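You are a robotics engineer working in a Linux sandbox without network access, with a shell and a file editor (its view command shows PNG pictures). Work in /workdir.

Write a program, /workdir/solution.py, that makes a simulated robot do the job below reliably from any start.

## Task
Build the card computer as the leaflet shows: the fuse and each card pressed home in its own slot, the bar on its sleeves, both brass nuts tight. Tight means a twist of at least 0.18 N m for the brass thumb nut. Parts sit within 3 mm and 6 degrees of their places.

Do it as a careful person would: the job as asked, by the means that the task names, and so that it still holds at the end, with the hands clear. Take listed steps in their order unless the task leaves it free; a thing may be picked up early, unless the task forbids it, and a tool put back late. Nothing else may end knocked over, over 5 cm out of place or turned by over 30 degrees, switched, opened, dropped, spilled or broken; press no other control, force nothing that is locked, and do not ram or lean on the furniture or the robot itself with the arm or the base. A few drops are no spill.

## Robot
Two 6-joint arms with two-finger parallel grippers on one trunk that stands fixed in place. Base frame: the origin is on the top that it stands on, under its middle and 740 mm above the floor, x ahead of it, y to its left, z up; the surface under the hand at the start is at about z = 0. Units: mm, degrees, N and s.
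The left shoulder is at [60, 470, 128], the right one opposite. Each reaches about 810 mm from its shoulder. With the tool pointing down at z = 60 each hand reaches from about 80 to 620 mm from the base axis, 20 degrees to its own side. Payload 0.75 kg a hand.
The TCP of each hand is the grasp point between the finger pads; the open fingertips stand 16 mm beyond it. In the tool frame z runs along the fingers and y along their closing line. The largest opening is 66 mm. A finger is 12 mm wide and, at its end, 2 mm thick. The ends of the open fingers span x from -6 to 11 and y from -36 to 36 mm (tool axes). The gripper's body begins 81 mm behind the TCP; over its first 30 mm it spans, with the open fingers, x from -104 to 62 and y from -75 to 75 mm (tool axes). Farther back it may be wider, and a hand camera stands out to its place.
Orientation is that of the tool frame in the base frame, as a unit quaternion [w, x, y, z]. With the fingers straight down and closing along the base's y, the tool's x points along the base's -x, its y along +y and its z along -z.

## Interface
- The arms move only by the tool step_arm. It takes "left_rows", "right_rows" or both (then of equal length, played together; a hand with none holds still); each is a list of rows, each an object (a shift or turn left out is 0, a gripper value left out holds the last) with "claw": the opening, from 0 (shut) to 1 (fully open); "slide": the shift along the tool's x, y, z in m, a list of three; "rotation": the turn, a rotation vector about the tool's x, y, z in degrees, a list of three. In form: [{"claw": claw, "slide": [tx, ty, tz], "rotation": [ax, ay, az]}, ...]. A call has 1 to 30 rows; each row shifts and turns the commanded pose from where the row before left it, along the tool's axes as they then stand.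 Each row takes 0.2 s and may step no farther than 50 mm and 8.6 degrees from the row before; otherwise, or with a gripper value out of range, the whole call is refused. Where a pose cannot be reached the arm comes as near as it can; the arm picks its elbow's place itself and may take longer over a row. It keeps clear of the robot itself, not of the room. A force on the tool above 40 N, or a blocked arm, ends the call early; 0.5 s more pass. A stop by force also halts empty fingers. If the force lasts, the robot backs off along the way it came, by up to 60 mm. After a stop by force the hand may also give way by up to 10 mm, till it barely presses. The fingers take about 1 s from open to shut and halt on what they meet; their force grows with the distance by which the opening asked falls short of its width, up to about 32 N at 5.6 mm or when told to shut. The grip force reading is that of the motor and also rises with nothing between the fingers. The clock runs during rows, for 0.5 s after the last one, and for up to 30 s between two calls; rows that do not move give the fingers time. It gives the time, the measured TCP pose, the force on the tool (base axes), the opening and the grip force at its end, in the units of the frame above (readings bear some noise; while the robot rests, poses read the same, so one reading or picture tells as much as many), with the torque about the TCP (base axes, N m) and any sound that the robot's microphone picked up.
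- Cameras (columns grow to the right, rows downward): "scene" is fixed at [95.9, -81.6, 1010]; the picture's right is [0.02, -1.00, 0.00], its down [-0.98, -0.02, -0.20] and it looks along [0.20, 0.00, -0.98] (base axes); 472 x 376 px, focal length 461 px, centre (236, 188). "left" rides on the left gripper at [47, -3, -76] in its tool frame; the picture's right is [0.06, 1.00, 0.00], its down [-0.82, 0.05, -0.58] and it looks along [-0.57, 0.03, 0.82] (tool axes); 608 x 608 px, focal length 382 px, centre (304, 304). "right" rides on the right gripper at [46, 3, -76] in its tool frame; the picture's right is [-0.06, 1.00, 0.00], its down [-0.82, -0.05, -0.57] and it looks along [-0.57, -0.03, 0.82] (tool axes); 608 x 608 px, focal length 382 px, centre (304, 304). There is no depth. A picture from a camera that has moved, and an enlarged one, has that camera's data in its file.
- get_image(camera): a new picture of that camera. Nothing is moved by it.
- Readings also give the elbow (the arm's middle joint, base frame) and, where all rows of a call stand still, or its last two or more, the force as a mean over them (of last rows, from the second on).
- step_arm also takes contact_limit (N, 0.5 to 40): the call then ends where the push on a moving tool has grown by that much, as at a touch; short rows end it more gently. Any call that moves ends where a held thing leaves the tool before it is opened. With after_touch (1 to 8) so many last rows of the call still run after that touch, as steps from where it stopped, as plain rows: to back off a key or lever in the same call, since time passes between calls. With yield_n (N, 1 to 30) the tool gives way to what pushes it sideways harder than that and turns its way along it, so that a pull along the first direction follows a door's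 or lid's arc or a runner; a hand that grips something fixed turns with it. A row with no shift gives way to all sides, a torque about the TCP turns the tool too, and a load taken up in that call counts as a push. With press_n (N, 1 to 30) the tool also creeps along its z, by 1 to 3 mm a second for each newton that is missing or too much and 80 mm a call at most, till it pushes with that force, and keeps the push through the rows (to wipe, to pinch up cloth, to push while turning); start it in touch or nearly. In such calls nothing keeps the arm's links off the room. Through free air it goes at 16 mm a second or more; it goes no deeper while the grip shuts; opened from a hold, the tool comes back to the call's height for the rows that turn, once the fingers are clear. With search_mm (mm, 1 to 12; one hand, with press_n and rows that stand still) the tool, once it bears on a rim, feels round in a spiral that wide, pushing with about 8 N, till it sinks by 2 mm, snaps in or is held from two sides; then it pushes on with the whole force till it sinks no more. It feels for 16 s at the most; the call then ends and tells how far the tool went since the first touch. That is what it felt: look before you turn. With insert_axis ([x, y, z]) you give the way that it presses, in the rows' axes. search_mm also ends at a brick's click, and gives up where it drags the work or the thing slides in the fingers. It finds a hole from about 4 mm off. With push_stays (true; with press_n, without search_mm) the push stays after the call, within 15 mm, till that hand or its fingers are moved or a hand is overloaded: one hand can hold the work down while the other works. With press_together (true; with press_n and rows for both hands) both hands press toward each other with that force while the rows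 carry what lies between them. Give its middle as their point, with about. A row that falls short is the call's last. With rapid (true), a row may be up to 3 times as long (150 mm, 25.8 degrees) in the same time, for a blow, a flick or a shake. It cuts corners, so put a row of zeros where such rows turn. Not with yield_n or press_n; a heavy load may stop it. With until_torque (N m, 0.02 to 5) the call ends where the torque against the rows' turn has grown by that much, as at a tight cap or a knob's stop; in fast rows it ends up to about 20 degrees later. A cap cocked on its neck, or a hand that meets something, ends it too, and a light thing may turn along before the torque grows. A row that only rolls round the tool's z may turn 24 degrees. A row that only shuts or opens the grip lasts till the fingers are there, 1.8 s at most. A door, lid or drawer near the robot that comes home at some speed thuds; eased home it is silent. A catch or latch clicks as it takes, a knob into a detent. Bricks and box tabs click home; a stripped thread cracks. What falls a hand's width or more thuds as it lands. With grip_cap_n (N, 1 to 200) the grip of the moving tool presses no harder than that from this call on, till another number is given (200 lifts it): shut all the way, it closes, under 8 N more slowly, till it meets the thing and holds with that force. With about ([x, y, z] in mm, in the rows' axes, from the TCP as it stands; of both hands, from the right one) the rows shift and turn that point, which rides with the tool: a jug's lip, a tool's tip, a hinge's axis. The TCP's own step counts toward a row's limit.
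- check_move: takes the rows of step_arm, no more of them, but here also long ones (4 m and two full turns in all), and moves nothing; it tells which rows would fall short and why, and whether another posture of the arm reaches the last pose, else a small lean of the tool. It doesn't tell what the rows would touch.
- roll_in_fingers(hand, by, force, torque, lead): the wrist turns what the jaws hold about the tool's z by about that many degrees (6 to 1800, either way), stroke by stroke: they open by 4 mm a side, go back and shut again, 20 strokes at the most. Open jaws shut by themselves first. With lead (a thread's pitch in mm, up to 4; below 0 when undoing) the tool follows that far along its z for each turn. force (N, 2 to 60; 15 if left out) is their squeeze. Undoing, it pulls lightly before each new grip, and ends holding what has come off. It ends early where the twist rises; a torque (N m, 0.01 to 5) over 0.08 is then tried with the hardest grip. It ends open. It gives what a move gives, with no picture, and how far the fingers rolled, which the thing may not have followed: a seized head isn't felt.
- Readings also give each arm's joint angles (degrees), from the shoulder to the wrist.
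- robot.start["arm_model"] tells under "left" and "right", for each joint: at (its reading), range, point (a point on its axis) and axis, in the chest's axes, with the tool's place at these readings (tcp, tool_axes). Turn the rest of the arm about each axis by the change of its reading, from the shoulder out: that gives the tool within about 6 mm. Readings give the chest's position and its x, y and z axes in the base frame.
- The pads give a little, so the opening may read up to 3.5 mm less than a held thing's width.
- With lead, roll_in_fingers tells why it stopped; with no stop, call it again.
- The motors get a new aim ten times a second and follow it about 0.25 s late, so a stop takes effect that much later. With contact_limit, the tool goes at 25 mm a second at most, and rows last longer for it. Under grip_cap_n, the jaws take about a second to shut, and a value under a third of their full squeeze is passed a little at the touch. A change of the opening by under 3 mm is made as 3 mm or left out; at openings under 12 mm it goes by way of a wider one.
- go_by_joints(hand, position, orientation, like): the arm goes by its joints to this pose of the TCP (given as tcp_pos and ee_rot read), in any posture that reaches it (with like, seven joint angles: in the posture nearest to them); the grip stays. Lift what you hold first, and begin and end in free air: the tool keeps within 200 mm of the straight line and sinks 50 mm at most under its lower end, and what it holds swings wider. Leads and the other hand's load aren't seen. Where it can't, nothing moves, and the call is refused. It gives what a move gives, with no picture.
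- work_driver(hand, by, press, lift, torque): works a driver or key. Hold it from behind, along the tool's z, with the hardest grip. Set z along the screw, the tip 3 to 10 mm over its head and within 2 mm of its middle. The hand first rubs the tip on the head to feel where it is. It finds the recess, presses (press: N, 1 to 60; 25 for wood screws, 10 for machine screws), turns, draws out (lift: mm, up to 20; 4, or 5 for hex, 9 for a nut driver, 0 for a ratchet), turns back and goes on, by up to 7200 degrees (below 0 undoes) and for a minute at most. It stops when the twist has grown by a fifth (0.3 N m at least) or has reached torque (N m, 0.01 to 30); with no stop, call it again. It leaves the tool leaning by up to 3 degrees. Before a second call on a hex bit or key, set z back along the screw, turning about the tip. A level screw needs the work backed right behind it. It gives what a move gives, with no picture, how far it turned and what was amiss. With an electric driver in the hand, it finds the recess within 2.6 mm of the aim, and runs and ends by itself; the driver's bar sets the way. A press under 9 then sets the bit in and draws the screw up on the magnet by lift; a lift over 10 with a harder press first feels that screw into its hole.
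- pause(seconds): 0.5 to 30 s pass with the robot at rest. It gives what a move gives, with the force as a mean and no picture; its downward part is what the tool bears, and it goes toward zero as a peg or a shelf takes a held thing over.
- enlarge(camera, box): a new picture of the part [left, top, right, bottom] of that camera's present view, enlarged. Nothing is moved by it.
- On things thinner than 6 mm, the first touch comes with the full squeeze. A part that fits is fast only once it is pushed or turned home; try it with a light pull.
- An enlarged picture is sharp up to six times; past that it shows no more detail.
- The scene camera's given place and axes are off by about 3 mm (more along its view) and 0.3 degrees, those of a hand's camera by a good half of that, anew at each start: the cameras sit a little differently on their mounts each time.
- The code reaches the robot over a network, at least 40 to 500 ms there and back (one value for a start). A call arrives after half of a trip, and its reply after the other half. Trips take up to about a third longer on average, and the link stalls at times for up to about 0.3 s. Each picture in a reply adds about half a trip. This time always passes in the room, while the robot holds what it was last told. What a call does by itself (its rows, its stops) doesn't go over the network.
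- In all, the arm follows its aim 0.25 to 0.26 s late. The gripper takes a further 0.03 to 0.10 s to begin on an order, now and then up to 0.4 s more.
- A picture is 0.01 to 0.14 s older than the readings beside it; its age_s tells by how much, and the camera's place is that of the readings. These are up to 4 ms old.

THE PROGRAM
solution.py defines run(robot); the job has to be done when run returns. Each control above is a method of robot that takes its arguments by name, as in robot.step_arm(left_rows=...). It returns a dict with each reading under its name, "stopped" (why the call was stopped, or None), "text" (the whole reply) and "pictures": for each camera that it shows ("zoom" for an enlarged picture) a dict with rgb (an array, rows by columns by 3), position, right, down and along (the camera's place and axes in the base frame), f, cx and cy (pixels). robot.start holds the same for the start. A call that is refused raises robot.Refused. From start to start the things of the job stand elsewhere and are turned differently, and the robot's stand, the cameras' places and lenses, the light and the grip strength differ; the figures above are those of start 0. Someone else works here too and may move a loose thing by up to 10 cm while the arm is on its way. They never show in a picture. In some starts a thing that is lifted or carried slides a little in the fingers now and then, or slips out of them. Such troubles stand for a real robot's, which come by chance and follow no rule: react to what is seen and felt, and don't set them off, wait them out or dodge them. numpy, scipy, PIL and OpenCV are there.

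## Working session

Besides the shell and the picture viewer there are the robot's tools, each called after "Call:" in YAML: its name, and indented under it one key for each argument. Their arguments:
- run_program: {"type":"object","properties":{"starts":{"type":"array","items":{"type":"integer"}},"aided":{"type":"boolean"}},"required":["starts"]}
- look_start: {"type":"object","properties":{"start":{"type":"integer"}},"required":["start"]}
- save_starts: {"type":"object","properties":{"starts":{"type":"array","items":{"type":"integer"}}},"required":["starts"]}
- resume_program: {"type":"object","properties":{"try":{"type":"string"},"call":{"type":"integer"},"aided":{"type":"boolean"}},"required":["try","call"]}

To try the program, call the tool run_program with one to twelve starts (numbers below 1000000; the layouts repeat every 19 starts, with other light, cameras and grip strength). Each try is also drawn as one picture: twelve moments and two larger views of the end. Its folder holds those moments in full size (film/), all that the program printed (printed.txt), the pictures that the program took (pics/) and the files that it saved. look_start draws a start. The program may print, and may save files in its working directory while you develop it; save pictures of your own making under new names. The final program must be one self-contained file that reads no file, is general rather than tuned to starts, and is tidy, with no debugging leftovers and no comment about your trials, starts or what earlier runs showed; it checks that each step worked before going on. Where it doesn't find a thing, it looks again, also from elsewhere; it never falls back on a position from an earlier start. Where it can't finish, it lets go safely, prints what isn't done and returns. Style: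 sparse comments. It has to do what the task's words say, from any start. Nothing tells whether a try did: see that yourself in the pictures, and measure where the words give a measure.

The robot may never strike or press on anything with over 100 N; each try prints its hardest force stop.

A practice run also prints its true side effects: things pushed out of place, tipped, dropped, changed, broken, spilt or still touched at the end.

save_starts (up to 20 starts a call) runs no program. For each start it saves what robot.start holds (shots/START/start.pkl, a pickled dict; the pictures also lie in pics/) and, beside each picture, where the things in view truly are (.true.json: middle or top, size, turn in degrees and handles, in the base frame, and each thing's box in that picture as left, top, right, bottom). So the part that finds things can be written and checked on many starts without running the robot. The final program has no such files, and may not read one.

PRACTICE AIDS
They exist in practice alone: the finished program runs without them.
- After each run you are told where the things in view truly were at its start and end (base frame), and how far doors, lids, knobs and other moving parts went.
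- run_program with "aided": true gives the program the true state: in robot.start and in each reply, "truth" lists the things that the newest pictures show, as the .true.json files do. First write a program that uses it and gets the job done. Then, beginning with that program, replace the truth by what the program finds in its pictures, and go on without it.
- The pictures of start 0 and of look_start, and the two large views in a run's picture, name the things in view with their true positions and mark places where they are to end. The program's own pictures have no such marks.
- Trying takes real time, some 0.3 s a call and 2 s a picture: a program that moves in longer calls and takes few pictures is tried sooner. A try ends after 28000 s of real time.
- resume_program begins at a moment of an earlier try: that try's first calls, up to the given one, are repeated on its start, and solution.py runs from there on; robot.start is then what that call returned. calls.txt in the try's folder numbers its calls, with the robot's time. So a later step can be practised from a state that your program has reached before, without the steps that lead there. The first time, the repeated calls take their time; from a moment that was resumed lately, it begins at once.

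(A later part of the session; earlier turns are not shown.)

Call:
run_program:
  starts: [0,1,2,3,4,5,7,10,11]

```text
start 0: the program ran to its end; ended at 1187 s after 542 calls; force stops 0; side effects: none; picture: runs/046_start0/film.png
truly, at the start (base frame, mm): holding bar middle [342.0, -220.0, 18.0], turned -92.0 degrees; spacer sleeve middle [456.0, 163.0, 46.0], turned 95.0 degrees; spacer sleeve middle [459.0, 117.0, 46.0], turned 95.0 degrees; processor card middle [327.0, 99.0, 44.0], turned -80.0 degrees; memory card middle [232.0, 83.0, 44.0], turned -80.0 degrees; program card middle [390.0, 110.0, 44.0], turned -80.0 degrees; video card middle [264.0, 88.0, 44.0], turned -80.0 degrees; sound card middle [359.0, 105.0, 44.0], turned -80.0 degrees; serial card middle [296.0, 94.0, 44.0], turned -80.0 degrees; green blade fuse middle [402.0, -17.0, 5.0], turned 1.0 degrees; brass thumb nut middle [102.0, -83.0, 7.0], turned -34.0 degrees; brass thumb nut middle [203.0, -318.0, 7.0], turned 169.0 degrees; pink card holder middle [312.0, 97.0, 18.0], turned -80.0 degrees; black thumb nut middle [335.0, 255.0, 79.0], turned -90.0 degrees; pink peg holder middle [460.0, 113.0, 13.0], turned -85.0 degrees; pink bar rest middle [342.0, -220.0, 7.0], turned -92.0 degrees
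truly, at the end (base frame, mm): holding bar middle [342.0, -220.0, 18.0], turned -92.0 degrees; spacer sleeve middle [456.0, 163.0, 46.0], turned 95.0 degrees; spacer sleeve middle [459.0, 117.0, 46.0], turned 95.0 degrees; processor card middle [325.0, 101.0, 44.0], turned -79.0 degrees; memory card middle [231.0, 83.0, 44.0], turned -79.0 degrees; program card middle [388.0, 113.0, 44.0], turned -79.0 degrees; video card middle [356.0, -98.0, 52.0], turned -90.0 degrees; sound card middle [388.0, -97.0, 52.0], turned -90.0 degrees; serial card middle [294.0, 95.0, 44.0], turned -79.0 degrees; green blade fuse middle [431.0, -14.0, 6.0], turned -21.0 degrees; brass thumb nut middle [102.0, -83.0, 7.0], turned -34.0 degrees; brass thumb nut middle [203.0, -318.0, 7.0], turned 169.0 degrees; pink bar rest middle [342.0, -220.0, 7.0], turned -92.0 degrees; pink peg holder middle [460.0, 113.0, 13.0], turned -85.0 degrees; black thumb nut middle [335.0, 255.0, 79.0], turned -90.0 degrees; pink card holder middle [310.0, 99.0, 18.0], turned -79.0 degrees
Trouble: dropped.
Trouble: the sound card is out of reach.
Trouble: the sound card is out of reach.

start 1: the program ran to its end; ended at 2130 s after 1256 calls; force stops 0; side effects: none; picture: runs/046_start1/film.png
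truly, at the start (base frame, mm): holding bar middle [282.0, -267.0, 18.0], turned -89.0 degrees; spacer sleeve middle [382.0, 119.0, 46.0], turned 74.0 degrees; spacer sleeve middle [369.0, 74.0, 46.0], turned 74.0 degrees; processor card middle [231.0, 17.0, 44.0], turned -92.0 degrees; memory card middle [135.0, 20.0, 44.0], turned -92.0 degrees; program card middle [295.0, 14.0, 44.0], turned -92.0 degrees; video card middle [167.0, 19.0, 44.0], turned -92.0 degrees; sound card middle [263.0, 15.0, 44.0], turned -92.0 degrees; serial card middle [199.0, 18.0, 44.0], turned -92.0 degrees; green blade fuse middle [444.0, -149.0, 4.0], turned -174.0 degrees; brass thumb nut middle [420.0, -356.0, 7.0], turned 129.0 degrees; brass thumb nut middle [236.0, -366.0, 7.0], turned 38.0 degrees; black thumb nut middle [285.0, 321.0, 79.0], turned -90.0 degrees; red scrap tray middle [355.0, 432.0, 14.0], turned -90.0 degrees; pink bar rest middle [282.0, -267.0, 7.0], turned -89.0 degrees; burnt regulator module middle [240.0, 412.0, 29.0], turned -90.0 degrees
truly, at the end (base frame, mm): holding bar middle [282.0, -267.0, 18.0], turned -89.0 degrees; spacer sleeve middle [382.0, 119.0, 46.0], turned 74.0 degrees; spacer sleeve middle [369.0, 74.0, 46.0], turned 74.0 degrees; processor card middle [231.0, 16.0, 44.0], turned -92.0 degrees; memory card middle [135.0, 20.0, 44.0], turned -92.0 degrees; program card middle [295.0, 14.0, 44.0], turned -92.0 degrees; video card middle [306.0, -148.0, 52.0], turned -90.0 degrees; sound card middle [338.0, -148.0, 52.0], turned -90.0 degrees; serial card middle [199.0, 18.0, 44.0], turned -92.0 degrees; green blade fuse middle [444.0, -149.0, 4.0], turned -174.0 degrees; brass thumb nut middle [420.0, -356.0, 7.0], turned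 129.0 degrees; brass thumb nut middle [236.0, -366.0, 7.0], turned 38.0 degrees; pink card holder middle [216.0, 17.0, 18.0], turned -92.0 degrees; pink bar rest middle [282.0, -267.0, 7.0], turned -89.0 degrees; black thumb nut middle [285.0, 205.0, 79.0], turned -90.0 degrees; pink peg holder middle [368.0, 70.0, 13.0], turned -106.0 degrees
Trouble: dropped.
Trouble: the sound card doesn't go home.
Trouble: the sound card doesn't go home.
Trouble: the sound card doesn't go home.
Trouble: the sound card doesn't go home.

start 2: the program ran to its end; ended at 1518 s after 763 calls; force stops 0; side effects: none; picture: runs/046_start2/film.png
truly, at the start (base frame, mm): holding bar middle [286.0, -262.0, 18.0], turned -98.0 degrees; spacer sleeve middle [436.0, 133.0, 46.0], turned 79.0 degrees; spacer sleeve middle [427.0, 88.0, 46.0], turned 79.0 degrees; processor card middle [289.0, 90.0, 44.0], turned -102.0 degrees; memory card middle [195.0, 110.0, 44.0], turned -102.0 degrees; program card middle [352.0, 78.0, 44.0], turned -102.0 degrees; video card middle [226.0, 103.0, 44.0], turned -102.0 degrees; sound card middle [320.0, 84.0, 44.0], turned -102.0 degrees; serial card middle [258.0, 97.0, 44.0], turned -102.0 degrees; green blade fuse middle [217.0, -183.0, 4.0], turned 0.0 degrees; brass thumb nut middle [134.0, -161.0, 7.0], turned 100.0 degrees; brass thumb nut middle [161.0, -51.0, 7.0], turned -51.0 degrees; black thumb nut middle [335.0, 371.0, 79.0], turned -90.0 degrees; burnt regulator module middle [290.0, 462.0, 29.0], turned -90.0 degrees; red scrap tray middle [405.0, 483.0, 14.0], turned -90.0 degrees; pink bar rest middle [286.0, -262.0, 7.0], turned -98.0 degrees
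truly, at the end (base frame, mm): holding bar middle [286.0, -262.0, 18.0], turned -98.0 degrees; spacer sleeve middle [436.0, 133.0, 46.0], turned 79.0 degrees; spacer sleeve middle [427.0, 88.0, 46.0], turned 79.0 degrees; processor card middle [260.0, -97.0, 59.0], turned 90.0 degrees; memory card middle [196.0, 111.0, 44.0], turned -102.0 degrees; program card middle [352.0, 79.0, 44.0], turned -102.0 degrees; video card middle [356.0, -98.0, 52.0], turned -90.0 degrees; sound card middle [388.0, -98.0, 52.0], turned -90.0 degrees; serial card middle [420.0, -97.0, 52.0], turned -90.0 degrees; green blade fuse middle [217.0, -183.0, 4.0], turned 0.0 degrees; brass thumb nut middle [134.0, -161.0, 7.0], turned 100.0 degrees; brass thumb nut middle [161.0, -51.0, 7.0], turned -51.0 degrees; pink card holder middle [275.0, 95.0, 18.0], turned -102.0 degrees; pink bar rest middle [286.0, -262.0, 7.0], turned -98.0 degrees; black thumb nut middle [335.0, 255.0, 79.0], turned -90.0 degrees; pink peg holder middle [426.0, 84.0, 13.0], turned -101.0 degrees
Trouble: dropped.
Trouble: the processor card is not where it was.
Trouble: the processor card could not be picked up.
Trouble: no clear way for the right arm.
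Trouble: no clear way for the right arm.
Trouble: the processor card doesn't go home.

start 3: the program ran to its end; ended at 501 s after 203 calls; force stops 0; side effects: none; picture: runs/046_start3/film.png
truly, at the start (base frame, mm): holding bar middle [265.0, -229.0, 18.0], turned -101.0 degrees; spacer sleeve middle [440.0, 161.0, 46.0], turned 107.0 degrees; spacer sleeve middle [454.0, 117.0, 46.0], turned 107.0 degrees; processor card middle [315.0, 86.0, 44.0], turned -94.0 degrees; memory card middle [219.0, 93.0, 44.0], turned -94.0 degrees; program card middle [379.0, 81.0, 44.0], turned -94.0 degrees; video card middle [251.0, 91.0, 44.0], turned -94.0 degrees; sound card middle [347.0, 84.0, 44.0], turned -94.0 degrees; serial card middle [283.0, 89.0, 44.0], turned -94.0 degrees; green blade fuse middle [470.0, 225.0, 4.0], turned 41.0 degrees; brass thumb nut middle [427.0, -343.0, 7.0], turned -11.0 degrees; brass thumb nut middle [362.0, -336.0, 7.0], turned 25.0 degrees; black thumb nut middle [335.0, 255.0, 79.0], turned -90.0 degrees; power supply cover middle [335.0, 313.0, 53.0], turned -90.0 degrees; pink card holder middle [300.0, 87.0, 18.0], turned -94.0 degrees; black thumb nut middle [335.0, 371.0, 79.0], turned -90.0 degrees
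truly, at the end (base frame, mm): holding bar middle [265.0, -229.0, 18.0], turned -101.0 degrees; spacer sleeve middle [440.0, 161.0, 46.0], turned 107.0 degrees; spacer sleeve middle [454.0, 117.0, 46.0], turned 107.0 degrees; processor card middle [315.0, 87.0, 44.0], turned -95.0 degrees; memory card middle [219.0, 95.0, 44.0], turned -95.0 degrees; program card middle [378.0, 82.0, 44.0], turned -95.0 degrees; video card middle [308.0, -80.0, 42.0], turned 21.0 degrees; sound card middle [347.0, 85.0, 44.0], turned -95.0 degrees; serial card middle [283.0, 90.0, 44.0], turned -95.0 degrees; green blade fuse middle [470.0, 225.0, 4.0], turned 41.0 degrees; brass thumb nut middle [427.0, -343.0, 7.0], turned -11.0 degrees; brass thumb nut middle [362.0, -336.0, 7.0], turned 25.0 degrees; black thumb nut middle [335.0, 371.0, 79.0], turned -90.0 degrees; burnt regulator module middle [290.0, 463.0, 29.0], turned -90.0 degrees; power supply cover middle [335.0, 313.0, 53.0], turned -90.0 degrees; black thumb nut middle [335.0, 255.0, 79.0], turned -90.0 degrees
Trouble: dropped.
Trouble: the video card is out of reach.
Trouble: the video card is out of reach.
Trouble: the video card is out of reach.
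Trouble: the video card is out of reach.
Trouble: the video card is out of reach.

start 4: the program ran to its end; ended at 968 s after 475 calls; force stops 0; side effects: none; picture: runs/046_start4/film.png
truly, at the start (base frame, mm): holding bar middle [291.0, -296.0, 18.0], turned -93.0 degrees; spacer sleeve middle [399.0, 63.0, 46.0], turned 92.0 degrees; spacer sleeve middle [401.0, 18.0, 46.0], turned 92.0 degrees; processor card middle [286.0, 27.0, 44.0], turned -90.0 degrees; memory card middle [190.0, 26.0, 44.0], turned -90.0 degrees; program card middle [350.0, 27.0, 44.0], turned -90.0 degrees; video card middle [222.0, 26.0, 44.0], turned -90.0 degrees; sound card middle [318.0, 27.0, 44.0], turned -90.0 degrees; serial card middle [254.0, 26.0, 44.0], turned -90.0 degrees; green blade fuse middle [96.0, -46.0, 4.0], turned 127.0 degrees; brass thumb nut middle [82.0, -187.0, 7.0], turned -146.0 degrees; brass thumb nut middle [141.0, -370.0, 7.0], turned 73.0 degrees; pink card holder middle [271.0, 27.0, 18.0], turned -90.0 degrees; black thumb nut middle [285.0, 205.0, 79.0], turned -90.0 degrees; pink peg holder middle [401.0, 14.0, 13.0], turned -88.0 degrees; power supply cover middle [285.0, 263.0, 53.0], turned -90.0 degrees
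truly, at the end (base frame, mm): holding bar middle [291.0, -296.0, 18.0], turned -93.0 degrees; spacer sleeve middle [399.0, 63.0, 46.0], turned 92.0 degrees; spacer sleeve middle [401.0, 18.0, 46.0], turned 92.0 degrees; processor card middle [207.0, -141.0, 61.0], turned -82.0 degrees; memory card middle [188.0, 24.0, 44.0], turned -90.0 degrees; program card middle [348.0, 24.0, 44.0], turned -90.0 degrees; video card middle [306.0, -147.0, 52.0], turned -90.0 degrees; sound card middle [338.0, -148.0, 52.0], turned -90.0 degrees; serial card middle [370.0, -148.0, 52.0], turned -90.0 degrees; green blade fuse middle [96.0, -46.0, 4.0], turned 127.0 degrees; brass thumb nut middle [82.0, -187.0, 7.0], turned -146.0 degrees; brass thumb nut middle [141.0, -370.0, 7.0], turned 73.0 degrees; black thumb nut middle [285.0, 321.0, 79.0], turned -90.0 degrees; burnt regulator module middle [240.0, 412.0, 29.0], turned -90.0 degrees; pink module holder middle [235.0, 415.0, 11.0], turned -90.0 degrees; power supply cover middle [285.0, 263.0, 53.0], turned -90.0 degrees
Trouble: dropped.
Trouble: no clear way for the right arm.
Trouble: no clear way for the right arm.
Trouble: the processor card is not where it was.
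Trouble: no clear way for the right arm.
Trouble: no clear way for the right arm.

start 5: the program ran to its end; ended at 892 s after 508 calls; force stops 0; side effects: none; picture: runs/046_start5/film.png
truly, at the start (base frame, mm): holding bar middle [188.0, -288.0, 18.0], turned -97.0 degrees; spacer sleeve middle [346.0, 112.0, 46.0], turned 89.0 degrees; spacer sleeve middle [345.0, 66.0, 46.0], turned 89.0 degrees; processor card middle [212.0, 14.0, 44.0], turned -88.0 degrees; memory card middle [116.0, 10.0, 44.0], turned -88.0 degrees; program card middle [276.0, 16.0, 44.0], turned -88.0 degrees; video card middle [148.0, 11.0, 44.0], turned -88.0 degrees; sound card middle [244.0, 15.0, 44.0], turned -88.0 degrees; serial card middle [180.0, 13.0, 44.0], turned -88.0 degrees; green blade fuse middle [195.0, 113.0, 4.0], turned 161.0 degrees; brass thumb nut middle [15.0, -331.0, 7.0], turned -169.0 degrees; brass thumb nut middle [84.0, -167.0, 7.0], turned -34.0 degrees; pink peg holder middle [345.0, 62.0, 13.0], turned -91.0 degrees; black thumb nut middle [235.0, 205.0, 79.0], turned -90.0 degrees; computer leaflet middle [521.0, -206.0, 133.0], turned -100.0 degrees; pink bar rest middle [188.0, -288.0, 7.0], turned -97.0 degrees
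truly, at the end (base frame, mm): holding bar middle [188.0, -288.0, 18.0], turned -97.0 degrees; spacer sleeve middle [345.0, 66.0, 46.0], turned 89.0 degrees; processor card middle [160.0, -148.0, 52.0], turned -90.0 degrees; memory card middle [115.0, 8.0, 44.0], turned -88.0 degrees; program card middle [275.0, 13.0, 44.0], turned -88.0 degrees; video card middle [256.0, -148.0, 52.0], turned -90.0 degrees; sound card middle [288.0, -147.0, 52.0], turned -90.0 degrees; serial card middle [320.0, -148.0, 52.0], turned -90.0 degrees; green blade fuse middle [195.0, 113.0, 4.0], turned 161.0 degrees; brass thumb nut middle [15.0, -331.0, 7.0], turned -169.0 degrees; brass thumb nut middle [84.0, -167.0, 7.0], turned -34.0 degrees; pink card holder middle [196.0, 10.0, 18.0], turned -88.0 degrees; pink bar rest middle [188.0, -288.0, 7.0], turned -97.0 degrees; black thumb nut middle [235.0, 205.0, 79.0], turned -90.0 degrees; power supply cover middle [235.0, 263.0, 53.0], turned -90.0 degrees; pink peg holder middle [345.0, 62.0, 13.0], turned -91.0 degrees
Trouble: dropped.
Trouble: the processor card could not be picked up.

start 7: the program ran to its end; ended at 1141 s after 579 calls; force stops 1, the hardest at 40 N; side effects: none; picture: runs/046_start7/film.png
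truly, at the start (base frame, mm): holding bar middle [352.0, -353.0, 18.0], turned -97.0 degrees; spacer sleeve middle [393.0, -12.0, 46.0], turned 112.0 degrees; processor card middle [231.0, -32.0, 44.0], turned -86.0 degrees; memory card middle [135.0, -39.0, 44.0], turned -86.0 degrees; program card middle [294.0, -28.0, 44.0], turned -86.0 degrees; video card middle [167.0, -37.0, 44.0], turned -86.0 degrees; sound card middle [263.0, -30.0, 44.0], turned -86.0 degrees; serial card middle [199.0, -34.0, 44.0], turned -86.0 degrees; green blade fuse middle [542.0, -28.0, 4.0], turned -160.0 degrees; brass thumb nut middle [128.0, -186.0, 7.0], turned 82.0 degrees; brass thumb nut middle [133.0, -352.0, 7.0], turned 138.0 degrees; burnt regulator module middle [290.0, 363.0, 29.0], turned -90.0 degrees; black thumb nut middle [335.0, 271.0, 79.0], turned -90.0 degrees; pink module holder middle [285.0, 366.0, 11.0], turned -90.0 degrees; pink bar rest middle [352.0, -353.0, 7.0], turned -97.0 degrees; red scrap tray middle [405.0, 383.0, 14.0], turned -90.0 degrees
truly, at the end (base frame, mm): holding bar middle [352.0, -353.0, 18.0], turned -97.0 degrees; spacer sleeve middle [376.0, 31.0, 46.0], turned 112.0 degrees; spacer sleeve middle [393.0, -12.0, 46.0], turned 112.0 degrees; processor card middle [230.0, -34.0, 44.0], turned -86.0 degrees; program card middle [294.0, -29.0, 44.0], turned -86.0 degrees; video card middle [356.0, -197.0, 52.0], turned -90.0 degrees; sound card middle [388.0, -197.0, 52.0], turned -90.0 degrees; serial card middle [420.0, -197.0, 52.0], turned -90.0 degrees; green blade fuse middle [542.0, -28.0, 4.0], turned -160.0 degrees; brass thumb nut middle [128.0, -186.0, 7.0], turned 82.0 degrees; brass thumb nut middle [133.0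, -352.0, 7.0], turned 138.0 degrees; black thumb nut middle [335.0, 155.0, 79.0], turned -90.0 degrees; pink peg holder middle [395.0, -16.0, 13.0], turned -68.0 degrees; pink bar rest middle [352.0, -353.0, 7.0], turned -97.0 degrees; pink card holder middle [215.0, -35.0, 18.0], turned -86.0 degrees; computer leaflet middle [640.0, -290.0, 133.0], turned -88.0 degrees
Trouble: dropped.
Trouble: no clear way for the right arm.

start 10: the program ran to its end; ended at 510 s after 255 calls; force stops 0; side effects: none; picture: runs/046_start10/film.png
truly, at the start (base frame, mm): holding bar middle [329.0, -234.0, 18.0], turned -94.0 degrees; spacer sleeve middle [459.0, 109.0, 46.0], turned 89.0 degrees; spacer sleeve middle [458.0, 63.0, 46.0], turned 89.0 degrees; processor card middle [331.0, 70.0, 44.0], turned -92.0 degrees; memory card middle [235.0, 72.0, 44.0], turned -92.0 degrees; program card middle [395.0, 68.0, 44.0], turned -92.0 degrees; video card middle [267.0, 72.0, 44.0], turned -92.0 degrees; sound card middle [363.0, 69.0, 44.0], turned -92.0 degrees; serial card middle [299.0, 71.0, 44.0], turned -92.0 degrees; green blade fuse middle [225.0, -29.0, 9.0], turned 179.0 degrees; brass thumb nut middle [57.0, -169.0, 7.0], turned 167.0 degrees; brass thumb nut middle [167.0, -14.0, 7.0], turned -84.0 degrees; black thumb nut middle [335.0, 255.0, 79.0], turned -90.0 degrees; pink card holder middle [316.0, 70.0, 18.0], turned -92.0 degrees; pink peg holder middle [458.0, 59.0, 13.0], turned -91.0 degrees; pink bar rest middle [329.0, -234.0, 7.0], turned -94.0 degrees
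truly, at the end (base frame, mm): holding bar middle [329.0, -234.0, 18.0], turned -94.0 degrees; spacer sleeve middle [459.0, 109.0, 46.0], turned 89.0 degrees; spacer sleeve middle [458.0, 63.0, 46.0], turned 89.0 degrees; processor card middle [331.0, 68.0, 44.0], turned -92.0 degrees; memory card middle [235.0, 71.0, 44.0], turned -92.0 degrees; program card middle [395.0, 66.0, 44.0], turned -92.0 degrees; video card middle [356.0, -97.0, 52.0], turned -90.0 degrees; sound card middle [388.0, -97.0, 52.0], turned -90.0 degrees; serial card middle [299.0, 69.0, 44.0], turned -92.0 degrees; green blade fuse middle [225.0, -29.0, 9.0], turned 179.0 degrees; brass thumb nut middle [57.0, -169.0, 7.0], turned 167.0 degrees; brass thumb nut middle [167.0, -14.0, 7.0], turned -84.0 degrees; pink card holder middle [316.0, 69.0, 18.0], turned -92.0 degrees; pink bar rest middle [329.0, -234.0, 7.0], turned -94.0 degrees; pink peg holder middle [458.0, 59.0, 13.0], turned -91.0 degrees; black thumb nut middle [335.0, 255.0, 79.0], turned -90.0 degrees
Trouble: dropped.

start 11: the program ran to its end; ended at 971 s after 437 calls; force stops 0; side effects: none; picture: runs/046_start11/film.png
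truly, at the start (base frame, mm): holding bar middle [290.0, -323.0, 18.0], turned -90.0 degrees; spacer sleeve middle [356.0, 22.0, 46.0], turned 109.0 degrees; spacer sleeve middle [371.0, -22.0, 46.0], turned 109.0 degrees; processor card middle [221.0, 3.0, 44.0], turned -104.0 degrees; memory card middle [127.0, 26.0, 44.0], turned -104.0 degrees; program card middle [283.0, -12.0, 44.0], turned -104.0 degrees; video card middle [159.0, 18.0, 44.0], turned -104.0 degrees; sound card middle [252.0, -4.0, 44.0], turned -104.0 degrees; serial card middle [190.0, 11.0, 44.0], turned -104.0 degrees; green blade fuse middle [396.0, -376.0, 4.0], turned 21.0 degrees; brass thumb nut middle [101.0, -283.0, 7.0], turned -16.0 degrees; brass thumb nut middle [137.0, -189.0, 7.0], turned 24.0 degrees; red scrap tray middle [355.0, 382.0, 14.0], turned -90.0 degrees; black thumb nut middle [285.0, 271.0, 79.0], turned -90.0 degrees; pink bar rest middle [290.0, -323.0, 7.0], turned -90.0 degrees; power supply leaflet middle [564.0, 262.0, 133.0], turned -90.0 degrees
truly, at the end (base frame, mm): holding bar middle [290.0, -323.0, 18.0], turned -90.0 degrees; spacer sleeve middle [374.0, 16.0, 46.0], turned 102.0 degrees; spacer sleeve middle [384.0, -28.0, 46.0], turned 102.0 degrees; processor card middle [218.0, 4.0, 44.0], turned -104.0 degrees; memory card middle [124.0, 27.0, 44.0], turned -104.0 degrees; program card middle [278.0, -16.0, 39.0], turned -75.0 degrees; video card middle [306.0, -197.0, 52.0], turned -90.0 degrees; sound card middle [117.0, 186.0, 5.0], turned -65.0 degrees; serial card middle [186.0, 11.0, 44.0], turned -104.0 degrees; green blade fuse middle [396.0, -376.0, 4.0], turned 21.0 degrees; brass thumb nut middle [101.0, -283.0, 7.0],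 turned -16.0 degrees; brass thumb nut middle [137.0, -189.0, 7.0], turned 24.0 degrees; black thumb nut middle [285.0, 155.0, 79.0], turned -90.0 degrees; pink card holder middle [203.0, 7.0, 18.0], turned -104.0 degrees; power supply cover middle [285.0, 213.0, 53.0], turned -90.0 degrees; power supply chassis middle [285.0, 213.0, 42.0], turned -90.0 degrees
Trouble: dropped.
Trouble: the sound card is not where it was.
Trouble: the sound card is not where it was.
Trouble: the sound card is out of reach.
Trouble: the right arm was stopped on its way (out of reach).
Trouble: no clear way for the right arm.
```

```bash
cd /workdir; ls; wc -l src/*; cat dev/build.sh; cat dev/sm.sh; cat dev/lg.sh; ls -d */ | head -50
```

```text
__pycache__
dev
keep
pics
runs
shots
solution.py
src
start0
  175 src/a_geom.py
  256 src/b_parts.py
  324 src/c_vision.py
  370 src/d_arm.py
  172 src/e_bench.py
  589 src/f_job.py
 1886 total
#!/bin/bash
# build.sh [extra files] : concatenates src/*.py (minus z_*) and extras into solution.py
cd /workdir; cat src/*.py "$@" > solution.py; python3 -m py_compile solution.py
#!/bin/bash
# sm.sh run : compact summary per start
for d in /workdir/runs/$1_start*; do echo "== ${d##*start} $(tail -1 $d/log.txt | cut -c1-14)"; sed 's/  */ /g; s/\[ /[/g' $d/log.txt | awk '
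/FETCH/{printf "%s%s:", (n++?" | ":""), substr($4,1,3); m="f"}
/INSERT/{m="i"} /PRESS/{m="p"} /SET DOWN/{m="s"; printf " set"} /SCREW/{m="w"; printf " screw"}
/ lower /&&(m=="i"||m=="p"){for(i=1;i<=NF;i++) if($i=="left") printf " %s%s", m, (m=="p"?$(i+1)-4:$(i+1))}
/ home False/{printf " NOTHOME"} /pressed False/{printf " NOTPRESSED"}
/TROUBLE/{s=$0; sub(/.*TROUBLE in [a-z_]* /,"",s); printf " !%s%s", $1, substr(s,1,45)}
/STOP/&&!/torque grew/{printf " STOP%s", $1} /TEXT/{printf " TEXT%s", $1} /Error/{printf " %s",$0}
END{print ""}'; done
#!/bin/bash
# lg.sh run pattern before after [max] [width]: log lines round the first matches
grep -v '  search' /workdir/runs/$1/log.txt | sed 's/  */ /g; s/\[ /[/g' | grep -m${5:-1} -B${3:-5} -A${4:-3} -E "$2" | cut -c1-${6:-170}
__pycache__/
dev/
keep/
pics/
runs/
shots/
src/
start0/
```

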